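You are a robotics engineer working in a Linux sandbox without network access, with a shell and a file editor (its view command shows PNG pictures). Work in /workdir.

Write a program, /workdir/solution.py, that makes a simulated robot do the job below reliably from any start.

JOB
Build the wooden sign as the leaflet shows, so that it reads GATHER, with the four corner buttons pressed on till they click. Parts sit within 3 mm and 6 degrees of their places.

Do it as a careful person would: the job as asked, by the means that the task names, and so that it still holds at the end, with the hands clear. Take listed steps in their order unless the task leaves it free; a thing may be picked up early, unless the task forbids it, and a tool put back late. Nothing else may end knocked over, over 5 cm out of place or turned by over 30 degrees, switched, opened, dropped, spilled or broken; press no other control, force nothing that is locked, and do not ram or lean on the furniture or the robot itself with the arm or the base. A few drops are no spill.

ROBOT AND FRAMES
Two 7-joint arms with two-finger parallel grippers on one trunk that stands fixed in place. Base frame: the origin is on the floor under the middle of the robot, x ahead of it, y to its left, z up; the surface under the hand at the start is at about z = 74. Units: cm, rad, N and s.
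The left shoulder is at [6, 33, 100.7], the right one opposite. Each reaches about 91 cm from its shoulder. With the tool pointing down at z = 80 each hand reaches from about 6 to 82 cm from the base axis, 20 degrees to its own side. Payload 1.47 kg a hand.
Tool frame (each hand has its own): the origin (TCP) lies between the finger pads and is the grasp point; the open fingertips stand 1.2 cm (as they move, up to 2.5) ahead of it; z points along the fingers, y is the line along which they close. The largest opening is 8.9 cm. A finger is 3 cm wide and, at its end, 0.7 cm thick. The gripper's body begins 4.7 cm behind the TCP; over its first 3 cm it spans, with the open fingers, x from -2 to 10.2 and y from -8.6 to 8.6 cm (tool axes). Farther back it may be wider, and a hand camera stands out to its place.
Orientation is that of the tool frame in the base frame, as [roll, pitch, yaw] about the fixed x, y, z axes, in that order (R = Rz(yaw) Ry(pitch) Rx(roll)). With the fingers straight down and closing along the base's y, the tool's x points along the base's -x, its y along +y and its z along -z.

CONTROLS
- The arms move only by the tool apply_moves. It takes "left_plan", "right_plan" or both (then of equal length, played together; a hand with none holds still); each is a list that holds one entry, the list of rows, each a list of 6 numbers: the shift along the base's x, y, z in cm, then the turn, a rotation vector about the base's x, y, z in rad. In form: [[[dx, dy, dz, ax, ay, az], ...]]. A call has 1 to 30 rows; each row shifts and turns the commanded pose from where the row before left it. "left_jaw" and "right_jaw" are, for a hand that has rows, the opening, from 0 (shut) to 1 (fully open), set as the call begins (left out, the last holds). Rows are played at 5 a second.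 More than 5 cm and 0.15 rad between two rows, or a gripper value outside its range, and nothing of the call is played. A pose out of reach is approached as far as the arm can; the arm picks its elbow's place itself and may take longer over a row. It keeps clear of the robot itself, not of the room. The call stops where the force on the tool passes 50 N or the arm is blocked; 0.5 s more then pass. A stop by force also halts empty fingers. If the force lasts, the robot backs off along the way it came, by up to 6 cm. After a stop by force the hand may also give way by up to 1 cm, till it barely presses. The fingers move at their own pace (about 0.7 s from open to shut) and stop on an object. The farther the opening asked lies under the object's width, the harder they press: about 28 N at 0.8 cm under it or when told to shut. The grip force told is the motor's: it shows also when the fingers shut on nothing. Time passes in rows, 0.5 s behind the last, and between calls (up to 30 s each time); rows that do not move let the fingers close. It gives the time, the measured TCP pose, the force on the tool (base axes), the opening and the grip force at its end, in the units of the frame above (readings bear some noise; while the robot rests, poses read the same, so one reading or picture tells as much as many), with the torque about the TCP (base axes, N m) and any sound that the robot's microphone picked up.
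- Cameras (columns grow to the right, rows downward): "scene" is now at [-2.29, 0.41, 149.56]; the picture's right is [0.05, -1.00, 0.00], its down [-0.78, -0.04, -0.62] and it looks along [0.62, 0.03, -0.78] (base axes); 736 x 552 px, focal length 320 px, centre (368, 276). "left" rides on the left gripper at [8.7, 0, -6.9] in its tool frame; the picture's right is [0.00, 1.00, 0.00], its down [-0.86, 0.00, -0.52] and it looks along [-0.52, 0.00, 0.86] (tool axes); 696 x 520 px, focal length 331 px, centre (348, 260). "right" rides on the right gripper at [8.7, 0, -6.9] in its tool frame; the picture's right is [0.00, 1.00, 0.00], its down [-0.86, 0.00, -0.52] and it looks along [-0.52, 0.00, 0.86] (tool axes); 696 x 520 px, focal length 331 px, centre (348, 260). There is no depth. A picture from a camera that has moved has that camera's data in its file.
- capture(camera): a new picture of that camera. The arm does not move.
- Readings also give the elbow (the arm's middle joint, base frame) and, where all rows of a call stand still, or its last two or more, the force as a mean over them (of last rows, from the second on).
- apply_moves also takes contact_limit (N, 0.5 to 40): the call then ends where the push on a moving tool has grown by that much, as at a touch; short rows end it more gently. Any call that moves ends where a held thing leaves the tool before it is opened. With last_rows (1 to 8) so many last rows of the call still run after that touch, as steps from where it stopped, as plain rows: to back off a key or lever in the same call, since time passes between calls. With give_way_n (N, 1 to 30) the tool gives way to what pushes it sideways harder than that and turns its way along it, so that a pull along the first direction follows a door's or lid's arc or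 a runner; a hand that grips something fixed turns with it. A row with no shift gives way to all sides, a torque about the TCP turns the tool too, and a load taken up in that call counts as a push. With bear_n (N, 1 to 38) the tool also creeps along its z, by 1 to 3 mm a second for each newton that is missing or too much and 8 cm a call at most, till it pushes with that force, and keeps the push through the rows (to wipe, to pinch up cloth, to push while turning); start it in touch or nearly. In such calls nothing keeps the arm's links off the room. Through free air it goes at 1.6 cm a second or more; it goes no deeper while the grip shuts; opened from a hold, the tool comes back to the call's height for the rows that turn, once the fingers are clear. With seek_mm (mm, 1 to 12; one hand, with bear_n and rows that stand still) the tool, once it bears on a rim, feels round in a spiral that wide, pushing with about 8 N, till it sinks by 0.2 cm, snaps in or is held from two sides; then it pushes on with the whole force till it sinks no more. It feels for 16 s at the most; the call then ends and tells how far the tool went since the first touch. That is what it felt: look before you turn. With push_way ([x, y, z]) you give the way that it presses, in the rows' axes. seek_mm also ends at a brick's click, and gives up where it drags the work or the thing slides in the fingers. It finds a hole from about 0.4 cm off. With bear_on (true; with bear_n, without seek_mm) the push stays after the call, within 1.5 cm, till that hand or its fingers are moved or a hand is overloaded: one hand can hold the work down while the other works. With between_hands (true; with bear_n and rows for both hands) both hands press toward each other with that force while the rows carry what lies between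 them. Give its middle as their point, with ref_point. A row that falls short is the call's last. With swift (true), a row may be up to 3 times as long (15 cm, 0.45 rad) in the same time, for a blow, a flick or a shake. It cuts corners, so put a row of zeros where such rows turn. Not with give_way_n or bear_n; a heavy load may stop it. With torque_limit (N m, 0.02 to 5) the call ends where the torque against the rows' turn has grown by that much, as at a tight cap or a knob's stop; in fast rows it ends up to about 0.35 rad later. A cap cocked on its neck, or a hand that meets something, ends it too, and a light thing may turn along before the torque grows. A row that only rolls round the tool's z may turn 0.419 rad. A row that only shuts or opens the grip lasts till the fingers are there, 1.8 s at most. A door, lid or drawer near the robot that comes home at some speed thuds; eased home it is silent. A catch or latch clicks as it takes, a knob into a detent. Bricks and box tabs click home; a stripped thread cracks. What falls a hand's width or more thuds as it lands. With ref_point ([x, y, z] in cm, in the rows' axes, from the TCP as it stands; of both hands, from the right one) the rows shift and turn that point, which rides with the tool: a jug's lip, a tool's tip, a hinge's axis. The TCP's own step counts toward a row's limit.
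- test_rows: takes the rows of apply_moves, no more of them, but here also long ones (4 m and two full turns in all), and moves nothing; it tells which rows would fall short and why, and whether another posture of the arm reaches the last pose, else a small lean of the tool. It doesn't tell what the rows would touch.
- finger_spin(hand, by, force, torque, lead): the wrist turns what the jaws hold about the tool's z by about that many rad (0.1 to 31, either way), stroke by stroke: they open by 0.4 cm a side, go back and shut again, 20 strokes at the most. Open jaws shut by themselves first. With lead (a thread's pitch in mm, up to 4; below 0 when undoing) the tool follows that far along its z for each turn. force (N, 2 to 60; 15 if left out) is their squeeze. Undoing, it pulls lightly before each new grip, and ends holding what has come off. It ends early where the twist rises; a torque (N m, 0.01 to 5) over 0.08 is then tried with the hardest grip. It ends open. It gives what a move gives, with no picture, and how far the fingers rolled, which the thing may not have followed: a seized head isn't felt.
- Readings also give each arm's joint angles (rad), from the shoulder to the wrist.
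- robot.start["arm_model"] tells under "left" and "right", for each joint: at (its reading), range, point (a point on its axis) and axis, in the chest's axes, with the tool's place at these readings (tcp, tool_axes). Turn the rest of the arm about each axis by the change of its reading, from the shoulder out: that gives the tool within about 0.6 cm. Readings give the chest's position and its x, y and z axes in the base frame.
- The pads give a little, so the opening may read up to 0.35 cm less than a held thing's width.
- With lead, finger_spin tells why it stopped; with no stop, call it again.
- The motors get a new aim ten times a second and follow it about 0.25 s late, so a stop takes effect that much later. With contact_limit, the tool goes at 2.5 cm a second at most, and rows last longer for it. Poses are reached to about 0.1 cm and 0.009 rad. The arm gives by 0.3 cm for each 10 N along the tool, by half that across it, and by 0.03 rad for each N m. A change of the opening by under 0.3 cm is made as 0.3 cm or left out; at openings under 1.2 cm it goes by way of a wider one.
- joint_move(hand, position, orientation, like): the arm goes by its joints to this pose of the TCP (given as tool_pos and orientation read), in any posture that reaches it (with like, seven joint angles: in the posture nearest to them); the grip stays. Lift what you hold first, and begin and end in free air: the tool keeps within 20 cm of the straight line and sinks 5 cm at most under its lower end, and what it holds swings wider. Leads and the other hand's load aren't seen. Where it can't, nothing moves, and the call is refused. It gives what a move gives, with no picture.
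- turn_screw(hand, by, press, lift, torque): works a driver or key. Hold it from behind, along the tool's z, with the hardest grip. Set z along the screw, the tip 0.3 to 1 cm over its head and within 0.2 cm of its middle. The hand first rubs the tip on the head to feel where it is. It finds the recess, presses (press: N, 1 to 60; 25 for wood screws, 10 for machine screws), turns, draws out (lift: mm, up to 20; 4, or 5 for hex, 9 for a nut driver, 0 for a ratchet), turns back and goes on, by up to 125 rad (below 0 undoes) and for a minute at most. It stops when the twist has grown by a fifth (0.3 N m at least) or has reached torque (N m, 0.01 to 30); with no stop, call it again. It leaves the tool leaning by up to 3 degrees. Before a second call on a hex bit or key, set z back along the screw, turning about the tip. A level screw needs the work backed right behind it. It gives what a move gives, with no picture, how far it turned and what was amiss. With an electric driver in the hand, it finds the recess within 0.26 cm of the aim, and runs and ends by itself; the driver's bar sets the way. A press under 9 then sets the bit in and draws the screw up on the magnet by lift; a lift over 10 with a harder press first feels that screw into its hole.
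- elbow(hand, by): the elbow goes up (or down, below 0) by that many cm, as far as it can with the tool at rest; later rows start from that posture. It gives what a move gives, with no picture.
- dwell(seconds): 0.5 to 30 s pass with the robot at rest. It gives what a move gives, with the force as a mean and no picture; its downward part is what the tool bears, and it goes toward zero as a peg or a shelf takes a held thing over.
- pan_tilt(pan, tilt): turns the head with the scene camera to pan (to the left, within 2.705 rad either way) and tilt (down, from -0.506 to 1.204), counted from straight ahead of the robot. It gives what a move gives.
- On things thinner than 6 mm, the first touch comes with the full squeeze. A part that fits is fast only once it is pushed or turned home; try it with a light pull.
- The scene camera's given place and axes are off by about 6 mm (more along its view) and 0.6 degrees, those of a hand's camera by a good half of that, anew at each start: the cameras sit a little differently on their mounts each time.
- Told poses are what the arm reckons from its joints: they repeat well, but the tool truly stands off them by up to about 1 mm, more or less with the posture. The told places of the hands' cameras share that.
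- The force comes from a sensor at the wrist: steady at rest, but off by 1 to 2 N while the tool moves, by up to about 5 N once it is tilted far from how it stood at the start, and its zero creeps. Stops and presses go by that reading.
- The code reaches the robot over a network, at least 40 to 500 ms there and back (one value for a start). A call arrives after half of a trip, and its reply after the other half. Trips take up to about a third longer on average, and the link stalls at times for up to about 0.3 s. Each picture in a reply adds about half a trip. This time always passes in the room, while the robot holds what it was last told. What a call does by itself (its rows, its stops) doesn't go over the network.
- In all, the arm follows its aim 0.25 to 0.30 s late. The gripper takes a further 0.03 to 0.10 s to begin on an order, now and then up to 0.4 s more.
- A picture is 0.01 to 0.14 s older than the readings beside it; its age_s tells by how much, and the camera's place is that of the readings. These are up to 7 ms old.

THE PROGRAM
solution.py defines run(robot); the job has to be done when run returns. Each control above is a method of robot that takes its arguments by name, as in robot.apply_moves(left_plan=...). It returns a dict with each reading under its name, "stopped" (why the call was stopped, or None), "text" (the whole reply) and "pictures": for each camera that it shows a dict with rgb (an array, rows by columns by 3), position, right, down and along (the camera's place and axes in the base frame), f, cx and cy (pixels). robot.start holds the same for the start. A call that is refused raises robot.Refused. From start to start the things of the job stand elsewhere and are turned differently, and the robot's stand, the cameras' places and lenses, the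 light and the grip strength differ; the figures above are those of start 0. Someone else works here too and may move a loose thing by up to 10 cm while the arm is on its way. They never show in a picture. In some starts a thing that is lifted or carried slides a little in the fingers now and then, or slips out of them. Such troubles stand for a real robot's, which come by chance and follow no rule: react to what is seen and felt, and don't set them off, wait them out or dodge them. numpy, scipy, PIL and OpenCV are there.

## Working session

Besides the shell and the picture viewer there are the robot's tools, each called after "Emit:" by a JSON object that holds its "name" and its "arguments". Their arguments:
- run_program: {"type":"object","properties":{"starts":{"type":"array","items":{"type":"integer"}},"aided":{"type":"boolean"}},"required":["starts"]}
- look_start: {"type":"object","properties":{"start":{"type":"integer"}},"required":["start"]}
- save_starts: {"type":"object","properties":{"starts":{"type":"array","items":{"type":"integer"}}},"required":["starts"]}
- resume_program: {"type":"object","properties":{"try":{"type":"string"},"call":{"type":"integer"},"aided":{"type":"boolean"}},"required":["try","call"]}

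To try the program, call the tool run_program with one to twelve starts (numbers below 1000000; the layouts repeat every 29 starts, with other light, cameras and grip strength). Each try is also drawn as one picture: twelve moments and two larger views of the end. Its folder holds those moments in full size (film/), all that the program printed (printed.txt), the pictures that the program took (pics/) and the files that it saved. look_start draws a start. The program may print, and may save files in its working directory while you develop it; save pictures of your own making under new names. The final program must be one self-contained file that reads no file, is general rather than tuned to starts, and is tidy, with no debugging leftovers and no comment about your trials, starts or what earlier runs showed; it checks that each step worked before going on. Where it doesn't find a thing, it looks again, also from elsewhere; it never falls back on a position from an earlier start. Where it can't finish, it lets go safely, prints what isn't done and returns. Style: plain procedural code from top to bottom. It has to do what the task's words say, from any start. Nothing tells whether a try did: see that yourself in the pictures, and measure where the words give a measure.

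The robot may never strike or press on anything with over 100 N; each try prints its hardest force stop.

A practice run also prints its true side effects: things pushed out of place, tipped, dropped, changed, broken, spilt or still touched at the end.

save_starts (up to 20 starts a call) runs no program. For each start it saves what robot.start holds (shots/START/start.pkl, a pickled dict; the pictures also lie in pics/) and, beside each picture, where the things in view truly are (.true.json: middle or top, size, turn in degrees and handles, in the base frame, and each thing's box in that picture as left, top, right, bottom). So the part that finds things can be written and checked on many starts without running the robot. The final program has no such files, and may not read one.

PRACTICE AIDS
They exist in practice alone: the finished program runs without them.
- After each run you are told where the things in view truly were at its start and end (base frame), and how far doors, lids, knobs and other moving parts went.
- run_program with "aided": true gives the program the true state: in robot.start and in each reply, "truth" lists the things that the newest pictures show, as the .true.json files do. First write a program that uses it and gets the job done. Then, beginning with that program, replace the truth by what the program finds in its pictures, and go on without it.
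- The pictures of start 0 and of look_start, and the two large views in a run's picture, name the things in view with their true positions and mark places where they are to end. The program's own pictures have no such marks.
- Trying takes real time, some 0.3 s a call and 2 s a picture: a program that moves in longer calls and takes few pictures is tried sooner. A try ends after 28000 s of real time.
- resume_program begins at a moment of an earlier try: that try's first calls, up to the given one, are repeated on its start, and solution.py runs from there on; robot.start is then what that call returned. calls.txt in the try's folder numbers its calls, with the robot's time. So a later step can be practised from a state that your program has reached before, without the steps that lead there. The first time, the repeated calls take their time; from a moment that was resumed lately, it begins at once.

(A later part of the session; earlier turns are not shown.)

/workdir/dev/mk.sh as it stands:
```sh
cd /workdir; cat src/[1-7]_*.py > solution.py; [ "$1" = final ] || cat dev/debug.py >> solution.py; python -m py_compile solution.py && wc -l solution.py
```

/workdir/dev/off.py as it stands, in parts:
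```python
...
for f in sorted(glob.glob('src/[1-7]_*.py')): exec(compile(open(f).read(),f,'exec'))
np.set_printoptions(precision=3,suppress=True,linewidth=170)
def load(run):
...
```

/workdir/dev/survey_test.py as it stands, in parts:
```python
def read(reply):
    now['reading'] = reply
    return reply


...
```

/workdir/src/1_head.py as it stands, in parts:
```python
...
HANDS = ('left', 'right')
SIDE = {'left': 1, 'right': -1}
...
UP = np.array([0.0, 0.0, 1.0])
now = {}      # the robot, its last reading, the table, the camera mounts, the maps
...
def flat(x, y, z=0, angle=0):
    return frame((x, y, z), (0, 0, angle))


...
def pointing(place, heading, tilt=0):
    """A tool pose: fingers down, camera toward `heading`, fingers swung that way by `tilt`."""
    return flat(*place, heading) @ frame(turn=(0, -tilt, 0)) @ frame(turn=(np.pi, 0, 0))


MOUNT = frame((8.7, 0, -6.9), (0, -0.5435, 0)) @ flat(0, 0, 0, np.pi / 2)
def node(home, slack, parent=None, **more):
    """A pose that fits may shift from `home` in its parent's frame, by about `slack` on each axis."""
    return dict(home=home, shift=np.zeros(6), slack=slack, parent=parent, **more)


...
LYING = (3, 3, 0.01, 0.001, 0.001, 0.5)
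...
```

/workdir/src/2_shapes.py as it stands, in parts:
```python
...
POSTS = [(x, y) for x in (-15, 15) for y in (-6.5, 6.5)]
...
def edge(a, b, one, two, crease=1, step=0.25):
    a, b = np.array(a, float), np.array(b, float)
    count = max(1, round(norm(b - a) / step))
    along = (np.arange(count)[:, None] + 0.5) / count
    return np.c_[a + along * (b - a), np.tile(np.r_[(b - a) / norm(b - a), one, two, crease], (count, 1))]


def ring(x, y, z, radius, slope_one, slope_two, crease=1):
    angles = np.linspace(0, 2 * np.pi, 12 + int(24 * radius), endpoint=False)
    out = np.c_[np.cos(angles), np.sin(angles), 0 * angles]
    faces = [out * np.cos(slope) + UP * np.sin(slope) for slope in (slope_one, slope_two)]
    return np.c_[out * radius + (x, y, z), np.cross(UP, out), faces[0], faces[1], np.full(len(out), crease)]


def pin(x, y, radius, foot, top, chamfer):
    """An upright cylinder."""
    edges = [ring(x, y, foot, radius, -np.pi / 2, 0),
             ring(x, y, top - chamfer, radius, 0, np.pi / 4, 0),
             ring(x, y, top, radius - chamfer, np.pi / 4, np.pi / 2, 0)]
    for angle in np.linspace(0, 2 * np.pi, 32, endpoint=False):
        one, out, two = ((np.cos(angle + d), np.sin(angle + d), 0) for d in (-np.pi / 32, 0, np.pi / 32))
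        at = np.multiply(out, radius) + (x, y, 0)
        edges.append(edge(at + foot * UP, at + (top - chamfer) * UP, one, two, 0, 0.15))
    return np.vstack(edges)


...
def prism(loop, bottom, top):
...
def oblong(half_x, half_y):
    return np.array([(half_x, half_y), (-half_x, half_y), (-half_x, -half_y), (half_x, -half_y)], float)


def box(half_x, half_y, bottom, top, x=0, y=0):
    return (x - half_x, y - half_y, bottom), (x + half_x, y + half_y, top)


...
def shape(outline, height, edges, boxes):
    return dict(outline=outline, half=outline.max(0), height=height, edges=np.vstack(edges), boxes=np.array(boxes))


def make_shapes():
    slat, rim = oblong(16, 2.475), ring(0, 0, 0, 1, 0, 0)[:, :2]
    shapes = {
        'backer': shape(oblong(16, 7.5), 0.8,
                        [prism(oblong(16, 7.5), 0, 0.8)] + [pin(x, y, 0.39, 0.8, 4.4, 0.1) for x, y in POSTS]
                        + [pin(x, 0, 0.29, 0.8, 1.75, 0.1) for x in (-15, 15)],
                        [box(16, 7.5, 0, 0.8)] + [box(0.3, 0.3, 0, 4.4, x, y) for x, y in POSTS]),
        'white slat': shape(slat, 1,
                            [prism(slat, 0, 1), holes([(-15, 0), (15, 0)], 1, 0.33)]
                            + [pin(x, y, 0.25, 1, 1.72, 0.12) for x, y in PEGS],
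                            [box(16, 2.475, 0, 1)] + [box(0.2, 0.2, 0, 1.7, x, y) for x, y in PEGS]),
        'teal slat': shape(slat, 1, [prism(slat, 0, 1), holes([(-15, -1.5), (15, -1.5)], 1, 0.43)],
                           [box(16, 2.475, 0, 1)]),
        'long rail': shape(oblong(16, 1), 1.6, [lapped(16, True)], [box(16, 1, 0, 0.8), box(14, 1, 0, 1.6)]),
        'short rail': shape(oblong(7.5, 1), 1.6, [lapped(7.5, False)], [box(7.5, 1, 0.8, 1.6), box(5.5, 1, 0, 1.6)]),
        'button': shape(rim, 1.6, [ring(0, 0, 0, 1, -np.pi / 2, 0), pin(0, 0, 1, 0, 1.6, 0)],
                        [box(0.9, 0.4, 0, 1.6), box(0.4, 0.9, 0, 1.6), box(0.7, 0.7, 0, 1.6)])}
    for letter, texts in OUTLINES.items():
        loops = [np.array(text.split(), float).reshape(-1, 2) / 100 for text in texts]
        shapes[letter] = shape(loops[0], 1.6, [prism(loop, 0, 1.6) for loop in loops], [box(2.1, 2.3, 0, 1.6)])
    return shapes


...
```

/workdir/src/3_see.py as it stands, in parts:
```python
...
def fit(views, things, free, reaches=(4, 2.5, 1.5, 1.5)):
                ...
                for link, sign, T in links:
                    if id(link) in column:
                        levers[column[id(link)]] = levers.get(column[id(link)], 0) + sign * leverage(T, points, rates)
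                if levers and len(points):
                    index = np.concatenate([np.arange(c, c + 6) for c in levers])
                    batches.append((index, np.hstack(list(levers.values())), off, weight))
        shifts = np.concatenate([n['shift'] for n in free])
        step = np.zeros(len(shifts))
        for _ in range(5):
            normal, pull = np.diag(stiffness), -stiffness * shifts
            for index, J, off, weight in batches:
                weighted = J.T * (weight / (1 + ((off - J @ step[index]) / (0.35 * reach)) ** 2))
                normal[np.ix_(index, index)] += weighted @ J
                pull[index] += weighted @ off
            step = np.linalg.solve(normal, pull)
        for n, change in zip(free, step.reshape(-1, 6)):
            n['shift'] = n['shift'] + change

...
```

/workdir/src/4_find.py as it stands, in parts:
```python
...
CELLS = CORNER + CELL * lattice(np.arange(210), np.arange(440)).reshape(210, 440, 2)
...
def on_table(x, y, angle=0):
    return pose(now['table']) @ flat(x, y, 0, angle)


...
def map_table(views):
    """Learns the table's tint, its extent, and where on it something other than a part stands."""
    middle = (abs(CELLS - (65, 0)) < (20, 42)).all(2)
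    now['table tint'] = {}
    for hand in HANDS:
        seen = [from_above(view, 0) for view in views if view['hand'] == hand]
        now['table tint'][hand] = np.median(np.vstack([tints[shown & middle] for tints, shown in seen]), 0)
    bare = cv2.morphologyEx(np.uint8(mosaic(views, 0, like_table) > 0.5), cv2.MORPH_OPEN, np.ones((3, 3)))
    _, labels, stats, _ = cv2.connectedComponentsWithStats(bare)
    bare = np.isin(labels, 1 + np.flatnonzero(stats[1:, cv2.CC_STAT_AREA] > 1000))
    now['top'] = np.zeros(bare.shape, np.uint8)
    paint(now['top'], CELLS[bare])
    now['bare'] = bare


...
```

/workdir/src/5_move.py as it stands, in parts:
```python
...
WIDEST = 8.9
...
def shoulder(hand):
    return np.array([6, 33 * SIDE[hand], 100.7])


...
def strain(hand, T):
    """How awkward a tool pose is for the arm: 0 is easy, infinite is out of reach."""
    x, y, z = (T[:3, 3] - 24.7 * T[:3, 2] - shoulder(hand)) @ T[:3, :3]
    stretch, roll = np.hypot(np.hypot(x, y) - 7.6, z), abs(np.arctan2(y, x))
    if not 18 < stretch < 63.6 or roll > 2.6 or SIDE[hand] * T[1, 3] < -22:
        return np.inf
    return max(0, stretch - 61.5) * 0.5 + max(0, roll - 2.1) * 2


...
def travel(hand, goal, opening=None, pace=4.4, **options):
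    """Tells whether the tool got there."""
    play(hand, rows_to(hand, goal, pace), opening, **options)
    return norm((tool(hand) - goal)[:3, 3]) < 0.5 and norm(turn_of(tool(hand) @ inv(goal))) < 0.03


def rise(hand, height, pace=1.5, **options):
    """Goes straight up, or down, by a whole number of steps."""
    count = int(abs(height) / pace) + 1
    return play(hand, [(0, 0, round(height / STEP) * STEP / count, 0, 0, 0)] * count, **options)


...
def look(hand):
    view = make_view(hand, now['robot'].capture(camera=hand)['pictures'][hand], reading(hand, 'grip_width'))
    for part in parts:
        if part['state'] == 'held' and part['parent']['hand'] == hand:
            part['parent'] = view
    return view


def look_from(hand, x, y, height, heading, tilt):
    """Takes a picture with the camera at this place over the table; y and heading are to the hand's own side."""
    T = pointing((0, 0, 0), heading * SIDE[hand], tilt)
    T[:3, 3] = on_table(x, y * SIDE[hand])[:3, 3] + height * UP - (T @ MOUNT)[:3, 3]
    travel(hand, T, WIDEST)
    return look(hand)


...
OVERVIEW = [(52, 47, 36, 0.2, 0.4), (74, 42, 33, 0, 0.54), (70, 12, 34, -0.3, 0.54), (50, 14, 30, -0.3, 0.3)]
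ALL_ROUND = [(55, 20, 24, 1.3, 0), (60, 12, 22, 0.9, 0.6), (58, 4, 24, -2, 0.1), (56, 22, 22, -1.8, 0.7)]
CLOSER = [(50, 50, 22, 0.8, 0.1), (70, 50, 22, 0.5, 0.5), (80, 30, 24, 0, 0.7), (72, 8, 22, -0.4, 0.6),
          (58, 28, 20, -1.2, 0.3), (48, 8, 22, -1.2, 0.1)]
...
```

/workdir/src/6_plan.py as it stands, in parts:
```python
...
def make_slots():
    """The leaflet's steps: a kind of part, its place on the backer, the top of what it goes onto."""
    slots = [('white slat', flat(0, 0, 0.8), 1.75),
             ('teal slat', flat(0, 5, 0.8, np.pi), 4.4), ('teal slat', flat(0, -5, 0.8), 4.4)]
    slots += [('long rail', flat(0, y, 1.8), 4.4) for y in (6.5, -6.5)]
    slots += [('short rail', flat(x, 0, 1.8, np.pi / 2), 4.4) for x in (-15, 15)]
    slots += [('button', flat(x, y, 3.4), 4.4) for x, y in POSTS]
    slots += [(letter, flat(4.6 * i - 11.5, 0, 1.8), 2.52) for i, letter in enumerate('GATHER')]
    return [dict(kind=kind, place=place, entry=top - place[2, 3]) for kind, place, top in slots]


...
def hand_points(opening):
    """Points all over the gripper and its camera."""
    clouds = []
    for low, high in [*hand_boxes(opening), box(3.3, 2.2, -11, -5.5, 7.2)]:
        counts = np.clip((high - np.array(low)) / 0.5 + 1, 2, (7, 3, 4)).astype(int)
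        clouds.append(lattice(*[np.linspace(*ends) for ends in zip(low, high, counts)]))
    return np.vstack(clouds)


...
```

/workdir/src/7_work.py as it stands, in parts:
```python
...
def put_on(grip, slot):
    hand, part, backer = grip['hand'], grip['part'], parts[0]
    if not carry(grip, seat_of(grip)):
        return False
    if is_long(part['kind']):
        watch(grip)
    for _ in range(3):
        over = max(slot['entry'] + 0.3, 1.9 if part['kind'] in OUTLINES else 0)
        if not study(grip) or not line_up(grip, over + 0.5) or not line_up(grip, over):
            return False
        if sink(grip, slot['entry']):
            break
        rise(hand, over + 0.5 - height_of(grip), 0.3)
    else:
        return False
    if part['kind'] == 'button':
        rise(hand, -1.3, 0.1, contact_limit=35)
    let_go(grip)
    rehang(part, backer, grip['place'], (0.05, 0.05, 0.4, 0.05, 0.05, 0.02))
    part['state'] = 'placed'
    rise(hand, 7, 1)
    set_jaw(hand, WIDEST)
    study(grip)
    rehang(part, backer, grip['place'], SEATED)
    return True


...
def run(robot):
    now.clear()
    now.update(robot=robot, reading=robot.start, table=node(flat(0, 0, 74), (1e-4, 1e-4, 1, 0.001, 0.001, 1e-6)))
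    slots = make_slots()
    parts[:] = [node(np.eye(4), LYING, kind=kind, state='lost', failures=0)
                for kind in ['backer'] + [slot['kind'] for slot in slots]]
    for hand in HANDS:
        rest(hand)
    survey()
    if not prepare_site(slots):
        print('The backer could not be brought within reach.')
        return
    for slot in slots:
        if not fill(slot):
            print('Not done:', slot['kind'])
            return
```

```bash
cd /workdir; python - <<'E'
import re
def sub(f,a,b,n=1):
    s=open('src/'+f).read(); assert s.count(a)>=1,(f,a); open('src/'+f,'w').write(s.replace(a,b) if n==0 else s.replace(a,b,n))
sub('2_shapes.py','''def pin(x, y, radius, foot, top, chamfer):
    """An upright cylinder."""
    edges = [ring(x, y, foot, radius, -np.pi / 2, 0),
             ring(x, y, top - chamfer, radius, 0, np.pi / 4, 0),
             ring(x, y, top, radius - chamfer, np.pi / 4, np.pi / 2, 0)]
    for angle in np.linspace(0, 2 * np.pi, 32, endpoint=False):
        one, out, two = ((np.cos(angle + d), np.sin(angle + d), 0) for d in (-np.pi / 32, 0, np.pi / 32))
        at = np.multiply(out, radius) + (x, y, 0)
        edges.append(edge(at + foot * UP, at + (top - chamfer) * UP, one, two, 0, 0.15))
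    return np.vstack(edges)
''','''def turned(x, y, foot, profile):
    """An upright cylinder that goes over into this profile of radii and heights."""
    radius, neck = profile[0]
    steps = np.diff([(radius, foot), *profile, (0, profile[-1][1])], axis=0)
    slopes = np.arctan2(-steps[:, 0], steps[:, 1])
    edges = [ring(x, y, foot, radius, -np.pi / 2, 0)]
    edges += [ring(x, y, z, r, below, above, 0) for (r, z), below, above in zip(profile, slopes, slopes[1:])]
    for angle in np.linspace(0, 2 * np.pi, 32, endpoint=False):
        one, out, two = ((np.cos(angle + d), np.sin(angle + d), 0) for d in (-np.pi / 32, 0, np.pi / 32))
        at = np.multiply(out, radius) + (x, y, 0)
        edges.append(edge(at + foot * UP, at + neck * UP, one, two, 0, 0.15))
    return np.vstack(edges)


def pin(x, y, radius, foot, top, chamfer):
    return turned(x, y, foot, [(radius, top - chamfer), (radius - chamfer, top)])
''')
sub('2_shapes.py','''        'button': shape(rim, 1.6, [ring(0, 0, 0, 1, -np.pi / 2, 0), pin(0, 0, 1, 0, 1.6, 0)],
                        [box(0.9, 0.4, 0, 1.6), box(0.4, 0.9, 0, 1.6), box(0.7, 0.7, 0, 1.6)])}''',
'''        'button': shape(rim, 1.6, [turned(0, 0, 0, dome)],
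                        [box(0.9, 0.4, 0, 1.1), box(0.4, 0.9, 0, 1.1), box(0.7, 0.7, 0, 1.1), box(0.35, 0.35, 0, 1.5)])}''')
sub('2_shapes.py','''    shapes = {
        'backer': shape(oblong(16, 7.5), 0.8,
                        [prism(oblong(16, 7.5), 0, 0.8)] + [pin(x, y, 0.39, 0.8, 4.4, 0.1) for x, y in POSTS]
                        + [pin(x, 0, 0.29, 0.8, 1.75, 0.1) for x in (-15, 15)],
                        [box(16, 7.5, 0, 0.8)] +''','''    dome = [(np.cos(a), 1.03 + 0.57 * np.sin(a)) for a in np.arange(8) * np.pi / 16]
    shapes = {
        'backer': shape(oblong(16, 7.5), 0.85,
                        [prism(oblong(16, 7.5), 0, 0.85)] + [pin(x, y, 0.39, 0.85, 4.4, 0.1) for x, y in POSTS]
                        + [pin(x, 0, 0.29, 0.85, 1.75, 0.1) for x in (-15, 15)],
                        [box(16, 7.5, 0, 0.85)] +''')
s=open('src/6_plan.py').read()
s=s.replace("flat(0, 0, 0.8)","flat(0, 0, 0.85)").replace("5, 0.8","5, 0.85").replace("y, 1.8)","y, 1.85)").replace("0, 1.8","0, 1.85").replace("y, 3.4)","y, 3.45)").replace("2.52)","2.57)")
s=s.replace("counts = np.clip((high - np.array(low)) / 0.5 + 1, 2, (7, 3, 4)).astype(int)","counts = np.clip((high - np.array(low)) / 0.25 + 1, 2, (10, 4, 3)).astype(int)")
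open('src/6_plan.py','w').write(s)
sub('5_move.py','''    x, y, z = (T[:3, 3] - 24.7 * T[:3, 2] - shoulder(hand)) @ T[:3, :3]
    stretch, roll = np.hypot(np.hypot(x, y) - 7.6, z), abs(np.arctan2(y, x))
    if not 18 < stretch < 63.6 or roll > 2.6 or SIDE[hand] * T[1, 3] < -22:
        return np.inf
    return max(0, stretch - 61.5) * 0.5 + max(0, roll - 2.1) * 2
''','''    wrist = T[:3, 3] - 24.7 * T[:3, 2]
    x, y, z = (wrist - shoulder(hand)) @ T[:3, :3]
    stretch, roll = np.hypot(np.hypot(x, y) - 7.6, z), np.arctan2(y, x)
    if not 18 < stretch < 63.6 or abs(roll) > 2.6 or SIDE[hand] * T[1, 3] < -22:
        return np.inf
    gripper = T[1, 3] + max(8 * abs(T[1, 1]), 10.5 * T[1, 0] + 2 * abs(T[1, 1]))
    elbow = 32.3 + 0.4 * wrist[1] + 11 * np.clip(-roll, 0, 1.2) if hand == 'left' else -np.inf
    past_wall = max(gripper, wrist[1] + 7, elbow) - now['wall']
    if past_wall > 1:
        return np.inf
    return max(0, stretch - 61.5) * 0.5 + max(0, abs(roll) - 2.1) * 2 + max(0, past_wall + 2) * 0.3
''')
sub('5_move.py','''    """How awkward a tool pose is for the arm: 0 is easy, infinite is out of reach."""''','''    """How awkward a tool pose is for the arm: 0 is easy, infinite is out of reach or too near the
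    wall on the left. The elbow swings outward as the hand rolls inward."""''')
sub('5_move.py','''    travel(hand, T, WIDEST)
    return look(hand)''','''    inward = next((d for d in range(25) if strain(hand, flat(0, -d * SIDE[hand]) @ T) < 0.7), 0)
    travel(hand, flat(0, -inward * SIDE[hand]) @ T, WIDEST)
    return look(hand)''')
sub('4_find.py',"    now['bare'] = bare\n","    now['bare'], now['wall'] = bare, CELLS[bare][:, 1].max()\n")
sub('7_work.py',"now.update(robot=robot, reading=robot.start, table","now.update(robot=robot, reading=robot.start, wall=55, table")
sub('7_work.py',"        rise(hand, -1.3, 0.1, contact_limit=35)\n","        rise(hand, -1.6, 0.1, contact_limit=35)\n")
sub('7_work.py',"    for _ in range(3):\n        over =","    for _ in range(5):\n        over =")
E
sed -n 6,14p src/6_plan.py; sed -i "s/^np.set_printoptions(precision=3,suppress=True,linewidth=170)/&\nnow['wall']=55/" dev/off.py
cat > /tmp/a.py <<'E'
__name__='x'
exec(open('dev/show.py').read())
now['table']=node(flat(0,0,74),LYING)
for hand in HANDS:
  for x,y,height,heading,tilt in OVERVIEW+ALL_ROUND+CLOSER:
    T = pointing((0, 0, 0), heading * SIDE[hand], tilt)
    T[:3, 3] = on_table(x, y * SIDE[hand])[:3, 3] + height * UP - (T @ MOUNT)[:3, 3]
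    inward = next((d for d in range(25) if strain(hand, flat(0, -d * SIDE[hand]) @ T) < 0.7), -1)
    print(hand,(x,y,heading),inward,end='; ')
print(strain('left',pointing((36,44,102),.3,.2)))
T=pointing((60,20,80),-1.5);w=T[:3,3]-24.7*T[:3,2];x,y,z=(w-shoulder('left'))@T[:3,:3];print(np.arctan2(y,x))
E
python /tmp/a.py
```

```text
def make_slots():
    """The leaflet's steps: a kind of part, its place on the backer, the top of what it goes onto."""
    slots = [('white slat', flat(0, 0, 0.85), 1.75),
             ('teal slat', flat(0, 5, 0.85, np.pi), 4.4), ('teal slat', flat(0, -5, 0.85), 4.4)]
    slots += [('long rail', flat(0, y, 1.85), 4.4) for y in (6.5, -6.5)]
    slots += [('short rail', flat(x, 0, 1.85, np.pi / 2), 4.4) for x in (-15, 15)]
    slots += [('button', flat(x, y, 3.45), 4.4) for x, y in POSTS]
    slots += [(letter, flat(4.6 * i - 11.5, 0, 1.85), 2.57) for i, letter in enumerate('GATHER')]
    return [dict(kind=kind, place=place, entry=top - place[2, 3]) for kind, place, top in slots]
left (52, 47, 0.2) 0; left (74, 42, 0) 0; left (70, 12, -0.3) 0; left (50, 14, -0.3) 0; left (55, 20, 1.3) 0; left (60, 12, 0.9) 0; left (58, 4, -2) 0; left (56, 22, -1.8) 16; left (50, 50, 0.8) 0; left (70, 50, 0.5) 0; left (80, 30, 0) 0; left (72, 8, -0.4) 0; left (58, 28, -1.2) 13; left (48, 8, -1.2) 0; right (52, 47, 0.2) 0; right (74, 42, 0) 0; right (70, 12, -0.3) 0; right (50, 14, -0.3) 0; right (55, 20, 1.3) 0; right (60, 12, 0.9) 0; right (58, 4, -2) 0; right (56, 22, -1.8) 0; right (50, 50, 0.8) 0; right (70, 50, 0.5) 0; right (80, 30, 0) 0; right (72, 8, -0.4) 0; right (58, 28, -1.2) 0; right (48, 8, -1.2) 0; 0.0
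-1.2637547392815625
```

```bash
cd /workdir; sh dev/mk.sh
```

```text
1363 solution.py
```

Emit:
{"name": "run_program", "arguments": {"starts": [2,47,1,3,7,13]}}

```text
start 2: the program ran to its end; ended at 1372 s after 862 calls; force stops 0; side effects: none; picture: runs/013_start2/film.png
truly, at the start (base frame, cm): sign backer middle [67.6, -4.2, 76.2], turned -91.0 degrees; teal slat middle [63.8, 20.2, 74.5], turned 3.0 degrees; long frame rail middle [47.5, -1.9, 74.8], turned -89.0 degrees; short frame rail middle [69.7, -24.3, 74.8], turned -95.0 degrees; teal slat middle [57.0, 40.9, 74.5], turned -7.0 degrees; long frame rail middle [53.7, -2.5, 74.8], turned -86.0 degrees; short frame rail middle [83.6, -39.1, 74.8], turned 64.0 degrees; red letter middle [52.8, -55.1, 74.8], turned 34.0 degrees; orange letter middle [44.2, -24.7, 74.8], turned 153.0 degrees; yellow letter middle [60.1, -37.4, 74.8], turned -88.0 degrees; green letter middle [69.6, -35.0, 74.8], turned -176.0 degrees; blue letter middle [54.7, -25.4, 74.8], turned 2.0 degrees; purple letter middle [52.0, -31.9, 74.8], turned -78.0 degrees; white slat middle [60.2, 27.9, 74.8], turned 0.0 degrees; gold corner button middle [54.8, -41.3, 74.8], turned 83.0 degrees; gold corner button middle [49.1, -42.9, 74.8], turned -120.0 degrees
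truly, at the end (base frame, cm): sign backer middle [59.2, -2.1, 76.2], turned -90.0 degrees; teal slat middle [54.2, -2.1, 75.4], turned -90.0 degrees; long frame rail middle [65.7, -2.1, 76.7], turned 90.0 degrees; short frame rail middle [59.3, 12.9, 76.7], turned -90.0 degrees; teal slat middle [64.2, -2.2, 75.4], turned 90.0 degrees; long frame rail middle [52.7, -2.1, 76.7], turned -90.0 degrees; short frame rail middle [59.1, -17.1, 76.7], turned 90.0 degrees; red letter middle [59.3, 9.4, 76.7], turned -91.0 degrees; orange letter middle [59.3, 4.8, 76.7], turned -91.0 degrees; yellow letter middle [59.3, 0.2, 76.7], turned -90.0 degrees; green letter middle [59.2, -4.4, 76.7], turned -91.0 degrees; blue letter middle [59.2, -9.0, 76.7], turned -90.0 degrees; purple letter middle [59.2, -13.7, 76.7], turned -90.0 degrees; white slat middle [59.2, -2.1, 75.7], turned -90.0 degrees; gold corner button middle [52.8, 12.9, 78.4], turned 41.0 degrees; gold corner button middle [52.6, -17.1, 78.4], turned 114.0 degrees
PICK FAILED white slat 6.2 [0.084, 0.489, 0.01, 1.93, -0.01, 0.724, 0.101]
TIDY white slat loose
  SINK FAILED short rail
  SINK FAILED short rail
PICK FAILED button 8.87 [0.318, 0.946, 0.157, 0.988, -0.394, 0.766, 0.532]
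TIDY button loose
PICK FAILED button 8.87 [0.29, 0.927, 0.166, 1.031, -0.288, 0.712, 0.29]
TIDY button loose
PICK FAILED button 8.87 [0.319, 0.946, 0.15, 0.984, -0.382, 0.77, 0.536]
TIDY button loose
placed 17 pics 280 cpu 79

start 47: the program ran to its end; ended at 1640 s after 985 calls; force stops 0; side effects: none; picture: runs/013_start47/film.png
truly, at the start (base frame, cm): sign backer middle [66.2, -4.0, 76.2], turned -90.0 degrees; teal slat middle [59.9, 21.9, 74.5], turned -8.0 degrees; long frame rail middle [44.9, -4.1, 74.8], turned -87.0 degrees; short frame rail middle [78.9, -21.6, 74.8], turned 173.0 degrees; teal slat middle [79.2, 42.1, 74.5], turned 176.0 degrees; long frame rail middle [49.8, -2.8, 74.8], turned -91.0 degrees; short frame rail middle [78.9, -45.5, 74.8], turned -8.0 degrees; red letter middle [68.2, -28.5, 74.8], turned 12.0 degrees; orange letter middle [45.7, -24.2, 74.8], turned 82.0 degrees; yellow letter middle [55.9, -29.9, 74.8], turned 162.0 degrees; green letter middle [44.0, -47.4, 74.8], turned 150.0 degrees; blue letter middle [61.4, -55.7, 74.8], turned 136.0 degrees; purple letter middle [58.3, -44.4, 74.8], turned -150.0 degrees; white slat middle [61.5, 33.1, 74.8], turned 3.0 degrees; gold corner button middle [53.8, -7.6, 74.8], turned -178.0 degrees; gold corner button middle [62.5, -24.5, 74.8], turned -19.0 degrees
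truly, at the end (base frame, cm): sign backer middle [58.3, -5.8, 76.2], turned -80.0 degrees; teal slat middle [63.3, -4.9, 75.4], turned 100.0 degrees; long frame rail middle [64.7, -4.6, 76.7], turned 100.0 degrees; short frame rail middle [55.7, 9.0, 76.7], turned 100.0 degrees; teal slat middle [53.4, -6.7, 75.4], turned -80.0 degrees; long frame rail middle [51.9, -6.9, 76.7], turned 100.0 degrees; short frame rail middle [60.9, -20.5, 76.7], turned -80.0 degrees; red letter middle [56.3, 5.5, 76.7], turned -80.0 degrees; orange letter middle [57.2, 1.0, 76.7], turned -80.0 degrees; yellow letter middle [57.9, -3.5, 76.7], turned -80.0 degrees; green letter middle [58.8, -8.0, 76.7], turned -80.0 degrees; blue letter middle [59.6, -12.6, 76.7], turned -80.0 degrees; purple letter middle [60.3, -17.1, 76.7], turned -80.0 degrees; white slat middle [58.3, -5.8, 75.7], turned -80.0 degrees; gold corner button middle [67.3, -19.4, 78.4], turned 43.0 degrees; gold corner button middle [49.3, 7.9, 78.4], turned -175.0 degrees
  put_on long rail False
TIDY long rail held
  SINK FAILED short rail
  SINK FAILED short rail
  SINK FAILED short rail
  SINK FAILED short rail
  SINK FAILED short rail
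  SINK FAILED short rail
  put_on short rail False
TIDY short rail held
placed 17 pics 303 cpu 83

start 1: the program ran to its end; ended at 1604 s after 969 calls; force stops 0; side effects: none; picture: runs/013_start1/film.png
truly, at the start (base frame, cm): sign backer middle [68.5, 1.2, 76.2], turned 115.0 degrees; teal slat middle [59.8, 23.6, 74.5], turned 0.0 degrees; long frame rail middle [45.4, 1.6, 74.8], turned -96.0 degrees; short frame rail middle [61.8, -21.0, 74.8], turned -83.0 degrees; teal slat middle [58.3, 44.4, 74.5], turned 8.0 degrees; long frame rail middle [51.8, 0.4, 74.8], turned -88.0 degrees; short frame rail middle [77.9, -26.3, 74.8], turned -129.0 degrees; red letter middle [54.2, -29.3, 74.8], turned -84.0 degrees; orange letter middle [49.3, -21.2, 74.8], turned -92.0 degrees; yellow letter middle [61.2, -39.3, 74.8], turned -84.0 degrees; green letter middle [46.3, -38.5, 74.8], turned -7.0 degrees; blue letter middle [47.4, -29.1, 74.8], turned -29.0 degrees; purple letter middle [64.9, -48.3, 74.8], turned 40.0 degrees; white slat middle [64.6, 33.1, 74.8], turned 4.0 degrees; gold corner button middle [60.5, -25.6, 74.8], turned -10.0 degrees; gold corner button middle [83.9, -41.4, 74.8], turned -115.0 degrees
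truly, at the end (base frame, cm): sign backer middle [49.2, 0.4, 76.2], turned 90.0 degrees; teal slat middle [54.2, 0.4, 75.4], turned 90.0 degrees; long frame rail middle [42.6, 0.4, 76.7], turned -90.0 degrees; short frame rail middle [49.2, 15.4, 76.7], turned -90.0 degrees; teal slat middle [44.2, 0.4, 75.4], turned -90.0 degrees; long frame rail middle [55.7, 0.4, 76.7], turned -90.0 degrees; short frame rail middle [49.1, -14.6, 76.7], turned -90.0 degrees; red letter middle [49.2, 11.9, 76.7], turned -90.0 degrees; orange letter middle [49.2, 7.3, 76.7], turned -90.0 degrees; yellow letter middle [49.2, 2.8, 76.7], turned -90.0 degrees; green letter middle [49.2, -1.8, 76.7], turned -90.0 degrees; blue letter middle [49.2, -6.5, 76.7], turned -90.0 degrees; purple letter middle [49.2, -11.1, 76.7], turned -90.0 degrees; white slat middle [49.2, 0.4, 75.7], turned -90.0 degrees; gold corner button middle [42.7, 15.4, 78.4], turned -42.0 degrees; gold corner button middle [55.6, -14.6, 78.4], turned 138.0 degrees
PICK FAILED long rail 0.0 [0.552, 0.316, 0.129, 2.087, -0.066, 0.742, -0.949]
TIDY long rail held
  SINK FAILED teal slat
  SINK FAILED teal slat
  SINK FAILED short rail
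  SINK FAILED short rail
  SINK FAILED A
  SINK FAILED A
  SINK FAILED A
  SINK FAILED A
placed 17 pics 334 cpu 94

start 3: the program ran to its end; ended at 1422 s after 981 calls; force stops 0; side effects: none; picture: runs/013_start3/film.png
truly, at the start (base frame, cm): sign backer middle [67.2, 10.5, 76.2], turned 70.0 degrees; teal slat middle [57.0, 34.9, 74.5], turned -2.0 degrees; long frame rail middle [45.2, 13.2, 74.8], turned -87.0 degrees; short frame rail middle [73.6, -11.3, 74.8], turned -81.0 degrees; teal slat middle [66.0, 59.5, 74.5], turned -10.0 degrees; long frame rail middle [51.3, 10.9, 74.8], turned -89.0 degrees; short frame rail middle [59.9, -17.9, 74.8], turned 90.0 degrees; red letter middle [78.8, -25.2, 74.8], turned 23.0 degrees; orange letter middle [43.6, -8.0, 74.8], turned 71.0 degrees; yellow letter middle [75.7, -33.8, 74.8], turned 99.0 degrees; green letter middle [52.6, -32.7, 74.8], turned -66.0 degrees; blue letter middle [54.2, -11.5, 74.8], turned -81.0 degrees; purple letter middle [63.4, -26.7, 74.8], turned 19.0 degrees; white slat middle [65.0, 43.8, 74.8], turned -6.0 degrees; gold corner button middle [47.6, -15.2, 74.8], turned -144.0 degrees; gold corner button middle [55.9, -23.2, 74.8], turned 17.0 degrees
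truly, at the end (base frame, cm): sign backer middle [58.1, -4.2, 76.2], turned 90.0 degrees; teal slat middle [63.2, -4.3, 75.4], turned 90.0 degrees; long frame rail middle [64.6, -4.2, 76.7], turned 90.0 degrees; short frame rail middle [58.2, 10.8, 76.7], turned -90.0 degrees; teal slat middle [53.1, -4.2, 75.4], turned -90.0 degrees; long frame rail middle [51.6, -4.2, 76.7], turned -90.0 degrees; short frame rail middle [58.0, -19.2, 76.7], turned -90.0 degrees; red letter middle [58.2, 7.3, 76.7], turned -90.0 degrees; orange letter middle [58.2, 2.7, 76.7], turned -90.0 degrees; yellow letter middle [58.1, -1.8, 76.7], turned -90.0 degrees; green letter middle [58.2, -6.4, 76.7], turned -90.0 degrees; blue letter middle [58.1, -11.1, 76.7], turned -90.0 degrees; purple letter middle [58.1, -15.7, 76.7], turned -90.0 degrees; white slat middle [58.1, -4.2, 75.7], turned -90.0 degrees; gold corner button middle [64.7, 10.8, 78.4], turned -92.0 degrees; gold corner button middle [51.6, -19.2, 78.4], turned -102.0 degrees
  SINK FAILED teal slat
  SINK FAILED teal slat
  SINK FAILED teal slat
  SINK FAILED short rail
  SINK FAILED short rail
  SINK FAILED short rail
  SINK FAILED short rail
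PICK FAILED button 8.89 [0.422, 0.592, 0.625, 1.541, -0.37, 1.133, 1.494]
TIDY button loose
  SINK FAILED button
placed 17 pics 332 cpu 90

start 7: the program ran to its end; ended at 1003 s after 664 calls; force stops 0; side effects: none; picture: runs/013_start7/film.png
truly, at the start (base frame, cm): sign backer middle [68.7, 7.6, 76.2], turned -101.0 degrees; teal slat middle [57.9, 29.8, 74.5], turned 0.0 degrees; long frame rail middle [45.8, 9.0, 74.8], turned -94.0 degrees; short frame rail middle [72.6, -14.4, 74.8], turned 73.0 degrees; teal slat middle [66.6, 49.9, 74.5], turned 17.0 degrees; long frame rail middle [53.1, 9.6, 74.8], turned -83.0 degrees; short frame rail middle [67.3, -21.9, 74.8], turned -90.0 degrees; red letter middle [48.2, -24.4, 74.8], turned -109.0 degrees; orange letter middle [55.0, -18.5, 74.8], turned 84.0 degrees; yellow letter middle [58.0, -27.8, 74.8], turned 155.0 degrees; green letter middle [50.8, -47.7, 74.8], turned 106.0 degrees; blue letter middle [75.4, -29.9, 74.8], turned -76.0 degrees; purple letter middle [48.8, -12.1, 74.8], turned -93.0 degrees; white slat middle [59.2, 37.6, 74.8], turned 4.0 degrees; gold corner button middle [61.4, -37.3, 74.8], turned -79.0 degrees; gold corner button middle [65.9, -30.8, 74.8], turned 153.0 degrees
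truly, at the end (base frame, cm): sign backer middle [60.1, -2.1, 76.2], turned -79.0 degrees; teal slat middle [65.1, -1.1, 75.4], turned 101.0 degrees; long frame rail middle [66.5, -0.8, 76.7], turned 101.0 degrees; short frame rail middle [57.3, 12.7, 76.7], turned 101.0 degrees; teal slat middle [55.2, -3.0, 75.4], turned -79.0 degrees; long frame rail middle [53.7, -3.3, 76.7], turned -79.0 degrees; short frame rail middle [70.2, -19.7, 74.8], turned 90.0 degrees; red letter middle [48.2, -24.4, 74.8], turned -109.0 degrees; orange letter middle [51.0, -40.1, 74.8], turned 83.0 degrees; yellow letter middle [58.0, -27.8, 74.8], turned 155.0 degrees; green letter middle [50.8, -47.7, 74.8], turned 106.0 degrees; blue letter middle [75.4, -29.9, 74.8], turned -76.0 degrees; purple letter middle [48.8, -12.1, 74.8], turned -93.0 degrees; white slat middle [60.2, -2.1, 75.7], turned -79.0 degrees; gold corner button middle [61.4, -37.3, 74.8], turned -79.0 degrees; gold corner button middle [65.9, -30.8, 74.8], turned 153.0 degrees
Not done: short rail
  SINK FAILED short rail
  SINK FAILED short rail
  SINK FAILED short rail
  SINK FAILED short rail
  SINK FAILED short rail
  SINK FAILED short rail
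  put_on short rail False
TIDY short rail held
PICK FAILED short rail 0.0 [0.129, 0.785, 0.033, 1.292, -0.026, 1.063, 0.157]
TIDY short rail held
placed 6 pics 240 cpu 66

start 13: the program ran to its end; ended at 1616 s after 1203 calls; force stops 0; side effects: none; picture: runs/013_start13/film.png
truly, at the start (base frame, cm): sign backer middle [67.8, 9.2, 76.2], turned -92.0 degrees; teal slat middle [60.2, 29.5, 74.5], turned 0.0 degrees; long frame rail middle [41.8, 6.1, 74.8], turned -95.0 degrees; short frame rail middle [80.5, -16.0, 74.8], turned 173.0 degrees; teal slat middle [57.7, 50.4, 74.5], turned 7.0 degrees; long frame rail middle [51.1, 3.4, 74.8], turned 75.0 degrees; short frame rail middle [74.4, -16.8, 74.8], turned 2.0 degrees; red letter middle [45.4, -43.1, 74.8], turned -65.0 degrees; orange letter middle [47.4, -30.8, 74.8], turned -84.0 degrees; yellow letter middle [81.4, -28.5, 74.8], turned 141.0 degrees; green letter middle [69.5, -28.4, 74.8], turned 98.0 degrees; blue letter middle [56.9, -40.9, 74.8], turned -75.0 degrees; purple letter middle [67.6, -12.7, 74.8], turned -123.0 degrees; white slat middle [66.1, 38.0, 74.8], turned -6.0 degrees; gold corner button middle [61.0, -20.0, 74.8], turned -76.0 degrees; gold corner button middle [52.4, -19.0, 74.8], turned 98.0 degrees
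truly, at the end (base frame, cm): sign backer middle [49.3, 0.0, 76.2], turned -89.0 degrees; teal slat middle [54.3, 0.1, 75.4], turned 91.0 degrees; long frame rail middle [55.8, 0.1, 76.7], turned -89.0 degrees; short frame rail middle [49.5, -14.9, 76.7], turned -89.0 degrees; teal slat middle [44.3, 0.0, 75.4], turned -89.0 degrees; long frame rail middle [42.8, -0.1, 76.7], turned -89.0 degrees; short frame rail middle [49.0, 15.1, 76.7], turned -89.0 degrees; red letter middle [49.2, 11.6, 76.7], turned -89.0 degrees; orange letter middle [49.3, 7.0, 76.7], turned -89.0 degrees; yellow letter middle [49.3, 2.4, 76.7], turned -89.0 degrees; green letter middle [49.4, -2.2, 76.7], turned -89.0 degrees; blue letter middle [49.4, -6.8, 76.7], turned -89.0 degrees; purple letter middle [49.5, -11.4, 76.7], turned -89.0 degrees; white slat middle [49.3, 0.1, 75.7], turned -89.0 degrees; gold corner button middle [42.6, 15.0, 78.4], turned -164.0 degrees; gold corner button middle [56.0, -14.9, 78.4], turned -70.0 degrees
  SINK FAILED long rail
  SINK FAILED short rail
  SINK FAILED short rail
  SINK FAILED short rail
  SINK FAILED short rail
  SINK FAILED short rail
  SINK FAILED short rail
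  SINK FAILED short rail
  SINK FAILED short rail
  SINK FAILED short rail
placed 17 pics 411 cpu 105
```

```bash
cd /workdir; grep -h SOUND runs/013_*/dbg.txt | cut -c1-200 | head -20; grep -n -A22 "PICK button" runs/013_start1/dbg.txt | cut -c1-250 | head -48; cat runs/013_start1/printed.txt | tail -3
```

```text
  923 #557   SOUND heard: snap []
  988 #594   SOUND heard: snap []
 1051 #632   SOUND heard: snap []
 1115 #670   SOUND heard: snap []
 1148 #869   SOUND heard: snap []
 1220 #929   SOUND heard: snap []
 1267 #963   SOUND heard: snap []
 1316 #994   SOUND heard: snap []
  751 #474   SOUND heard: snap []
  812 #512   SOUND heard: snap []
  864 #543   SOUND heard: snap []
 1040 #654   SOUND heard: snap []
  866 #595   SOUND heard: snap []
  938 #647   SOUND heard: snap []
 1013 #703   SOUND heard: snap []
 1083 #746   SOUND heard: snap []
 1034 #618   SOUND heard: snap []
 1101 #661   SOUND heard: snap []
 1212 #725   SOUND heard: snap []
186:  887 #533 PICK button right [ 60.556 -25.626   0.236] hold [0.    0.    2.998] tilt 0.00 askew False cost 0.0 0.0 open 3.2 False 0
187-  890 #535   home_in button v [197] 0.79 [ 60.524 -25.605  -0.298]
188-  898 #539   play right 7 [ 0.   0.  -1.9  0.   0.   0. ] {'contact_limit': 6} z 76.94 F [0.0, -0.1, -0.4] T [0.01, 0.0, 0.01] w 3.19 None
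189-  903 #542   picked button 2.01 [0.194, 0.428, -0.065, 1.881, 0.037, 0.834, 0.321]
190-  910 #546   study True v [199] err [0.006 0.056 2.639] [0.23 0.12 0.13] inhand [-0.027  0.019  0.015] [ 0.14  0.14 -0.02] agree 0.69 0.77 sign [ 48.925   0.164 -90.245]
191-  912 #548   study True v [200] err [0.008 0.029 1.707] [0.19 0.24 0.1 ] inhand [-0.016  0.018  0.025] [ 0.09  0.26 -0.02] agree 0.67 0.51 sign [ 48.957   0.16  -90.212]
192-  915 #550   study True v [201] err [0.025 0.061 1.23 ] [0.21 0.26 0.05] inhand [-0.001  0.019  0.036] [ 0.13  0.29 -0.02] agree 0.66 0.26 sign [ 48.935   0.172 -90.158]
193-  917 #552   study True v [202] err [-0.03  -0.02   1.234] [0.22 0.23 0.06] inhand [0.007 0.017 0.042] [ 0.12  0.26 -0.02] agree 0.71 0.21 sign [ 48.967   0.164 -90.166]
194-  920 #553   play right 8 [ 0.   0.  -0.8  0.   0.   0. ] {'contact_limit': 8} z 80.85 F [0.2, -0.1, -0.3] T [0.0, -0.02, 0.02] w 2.01 None
195-  920 #554   study True v [203] err [-0.057  0.031  0.434] [0.21 0.04 0.04] inhand [-0.012  0.02   0.026] [ 0.12  0.06 -0.03] agree 0.62 0.00 sign [ 48.941   0.137 -90.15 ]
196-  923 #555   play right 6 [ 0.   0.  -0.5  0.   0.   0. ] {'contact_limit': 8} z 80.62 F [0.0, -1.7, 4.4] T [-0.02, 0.0, 0.0] w 2.01 None
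197-  923 #556   study True v [204] err [-0.074  0.067  0.186] [ 0.4  -0.01 -0.03] inhand [-0.025  0.016  0.015] [ 0.17  0.06 -0.05] agree 0.73 0.00 sign [ 48.954   0.15  -90.135]
198-  923 #557   SOUND heard: snap []
199-  929 #557   play right 17 [ 0.   0.  -1.6  0.   0.   0. ] {'contact_limit': 35} z 80.22 F [-5.7, -8.6, 21.8] T [-0.18, 0.17, -0.01] w 2.01 None
200-  937 #563   study True v [205] err [0.013 0.022 0.112] [ 1.17 -0.2  -0.  ] inhand [0.013 0.022 0.112] [ 1.17 -0.2  -0.  ] agree 0.60 0.51 sign [ 48.963   0.229 -90.369]
201-  937 #563   put_on button True
202:  945 #566 PICK button right [ 67.07  -32.53    1.222] hold [0.    0.    2.998] tilt 0.00 askew False cost 0.0 0.0 open 3.2 False 0
203-  949 #568   home_in button v [206] 0.88 [ 66.995 -32.571   1.229]
204-  957 #572   play right 7 [ 0.   0.  -1.9  0.   0.   0. ] {'contact_limit': 6} z 77.02 F [0.0, -0.2, -0.5] T [0.01, 0.0, 0.01] w 3.15 None
205-  962 #575   picked button 2.01 [0.18, 0.621, -0.216, 1.587, 0.157, 0.948, -0.969]
206-  971 #579   study True v [208] err [-0.058  0.018  2.533] [ 0.16  0.36 -0.52] inhand [-0.019  0.013  0.009] [ 0.24  0.32 -0.03] agree 0.59 0.36 sign [ 49.002   0.224 -90.281]
207-  973 #581   study True v [209] err [0.022 0.017 1.761] [-0.06 -0.33 -0.45] inhand [ 0.05  -0.016  0.07 ] [0.15 0.12 0.04] agree 0.76 0.28 sign [ 48.982   0.219 -90.279]
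208-  975 #583   study True v [210] err [-0.003  0.019  1.764] [ 0.03  0.2  -0.45] inhand [ 0.038 -0.018  0.063] [0.07 0.17 0.03] agree 0.80 0.31 sign [ 48.98    0.209 -90.267]
209-  977 #585   study True v [211] err [ 0.031 -0.019  1.281] [ 0.02  0.38 -0.47] inhand [ 0.055 -0.021  0.074] [0.06 0.34 0.03] agree 0.77 0.15 sign [ 48.978   0.227 -90.25 ]
210-  979 #587   study True v [212] err [-0.057  0.021  1.286] [ 0.02 -0.19 -0.47] inhand [ 0.05  -0.017  0.073] [0.2  0.24 0.03] agree 0.77 0.09 sign [ 48.976   0.214 -90.257]
211-  981 #589   study True v [213] err [ 0.022 -0.006  1.267] [ 0.   -0.04 -0.48] inhand [ 0.04  -0.011  0.062] [0.21 0.39 0.02] agree 0.71 0.05 sign [ 48.977   0.227 -90.256]
212-  985 #590   play right 9 [ 0.   0.  -0.8  0.   0.   0. ] {'contact_limit': 8} z 80.92 F [0.2, -0.1, -0.2] T [0.0, 0.03, 0.01] w 2.01 None
213-  985 #591   study True v [214] err [ 0.03  -0.018  0.489] [-0.02 -0.27 -0.45] inhand [ 0.066 -0.018  0.091] [0.19 0.19 0.04] agree 0.80 0.06 sign [ 48.985   0.231 -90.277]
214-  988 #592   play right 6 [ 0.   0.  -0.6  0.   0.   0. ] {'contact_limit': 8} z 80.67 F [-1.8, -1.6, 3.9] T [-0.04, 0.02, 0.01] w 2.01 None
215-  988 #593   study True v [215] err [-0.024  0.023  0.188] [ 0.08 -0.31 -0.46] inhand [ 0.043 -0.013  0.07 ] [0.23 0.11 0.04] agree 0.76 0.06 sign [ 48.984   0.214 -90.246]
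216-  988 #594   SOUND heard: snap []
217-  993 #594   play right 17 [ 0.   0.  -1.6  0.   0.   0. ] {'contact_limit': 35} z 80.51 F [-7.6, -7.4, 21.3] T [-0.2, 0.22, -0.02] w 2.01 None
218- 1002 #600   study True v [216] err [-0.002  0.018  0.068] [-0.13 -0.27 -0.02] inhand [-0.002  0.018  0.068] [-0.13 -0.27 -0.02] agree 0.54 0.05 sign [ 49.124   0.401 -90.539]
219- 1002 #600   put_on button True
220: 1010 #603 PICK button right [ 51.835 -38.643   0.085] hold [0.    0.    2.998] tilt 0.00 askew False cost 0.0 0.0 open 3.2 False 0
221- 1013 #605   home_in button v [217] 0.82 [ 51.799 -38.586   0.33 ]
222- 1020 #609   play right 7 [ 0.   0.  -1.9  0.   0.   0. ] {'contact_limit': 6} z 77.03 F [0.1, 0.2, -0.3] T [-0.03, 0.01, 0.01] w 3.19 None
223- 1025 #612   picked button 1.98 [-0.01, 0.175, -0.115, 2.253, 0.035, 0.717, -0.586]
224- 1032 #615   study True v [219] err [-0.118  0.02   2.615] [ 0.2  -0.19 -0.39] inhand [-0.012 -0.012 -0.02 ] [-0.   -0.11  0.02] agree 0.68 0.81 sign [ 49.092   0.372 -90.502]
225- 1034 #617   study True v [220] err [0.055 0.066 1.748] [ 0.25 -0.1  -0.41] inhand [ 0.018 -0.017  0.004] [ 0.08 -0.    0.03] agree 0.74 0.63 sign [ 49.081   0.385 -90.48 ]
226- 1036 #619   study True v [221] err [ 0.057 -0.023  1.749] [ 0.33  0.05 -0.42] inhand [ 0.018 -0.015  0.003] [0.15 0.12 0.03] agree 0.72 0.62 sign [ 49.052   0.382 -90.471]
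227- 1038 #621   study True v [222] err [-0.053 -0.059  1.73 ] [-0.21 -0.18 -0.41] inhand [ 0.002 -0.016 -0.011] [ 0.11 -0.06  0.01] agree 0.69 0.60 sign [ 49.103   0.387 -90.494]
228- 1040 #623   study True v [223] err [-0.045  0.045  1.75 ] [-0.25 -0.17 -0.38] inhand [ 0.015 -0.018  0.002] [ 0.07 -0.06  0.02] agree 0.74 0.67 sign [ 49.117   0.391 -90.529]
229- 1043 #625   study True v [224] err [-0.048  0.035  1.192] [-0.15 -0.15 -0.41] inhand [ 0.015 -0.012  0.001] [ 0.19 -0.03  0.01] agree 0.77 0.48 sign [ 49.097   0.381 -90.483]
230- 1045 #627   study True v [225] err [-0.061  0.044  1.286] [-0.18 -0.19 -0.43] inhand [ 0.01  -0.015 -0.005] [ 0.13 -0.05  0.01] agree 0.76 0.49 sign [ 49.069   0.382 -90.479]
231- 1047 #629   study True v [226] err [0.05  0.05  1.301] [-0.11 -0.2  -0.41] inhand [ 0.016 -0.011  0.001] [ 0.21 -0.09  0.01] agree 0.79 0.58 sign [ 49.111   0.397 -90.5  ]
232- 1051 #630   play right 9 [ 0.   0.  -0.9  0.   0.   0. ] {'contact_limit': 8} z 80.95 F [0.3, 0.2, -0.4] T [0.04, 0.01, 0.01] w 1.98 None
233- 1051 #631   study True v [227] err [ 0.016 -0.003  0.49 ] [ 0.03  0.18 -0.46] inhand [ 0.041 -0.009  0.051] [0.37 0.29 0.01] agree 0.75 0.50 sign [ 49.072   0.373 -90.459]
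  SINK FAILED A
  SINK FAILED A
placed 17 pics 334 cpu 94
```

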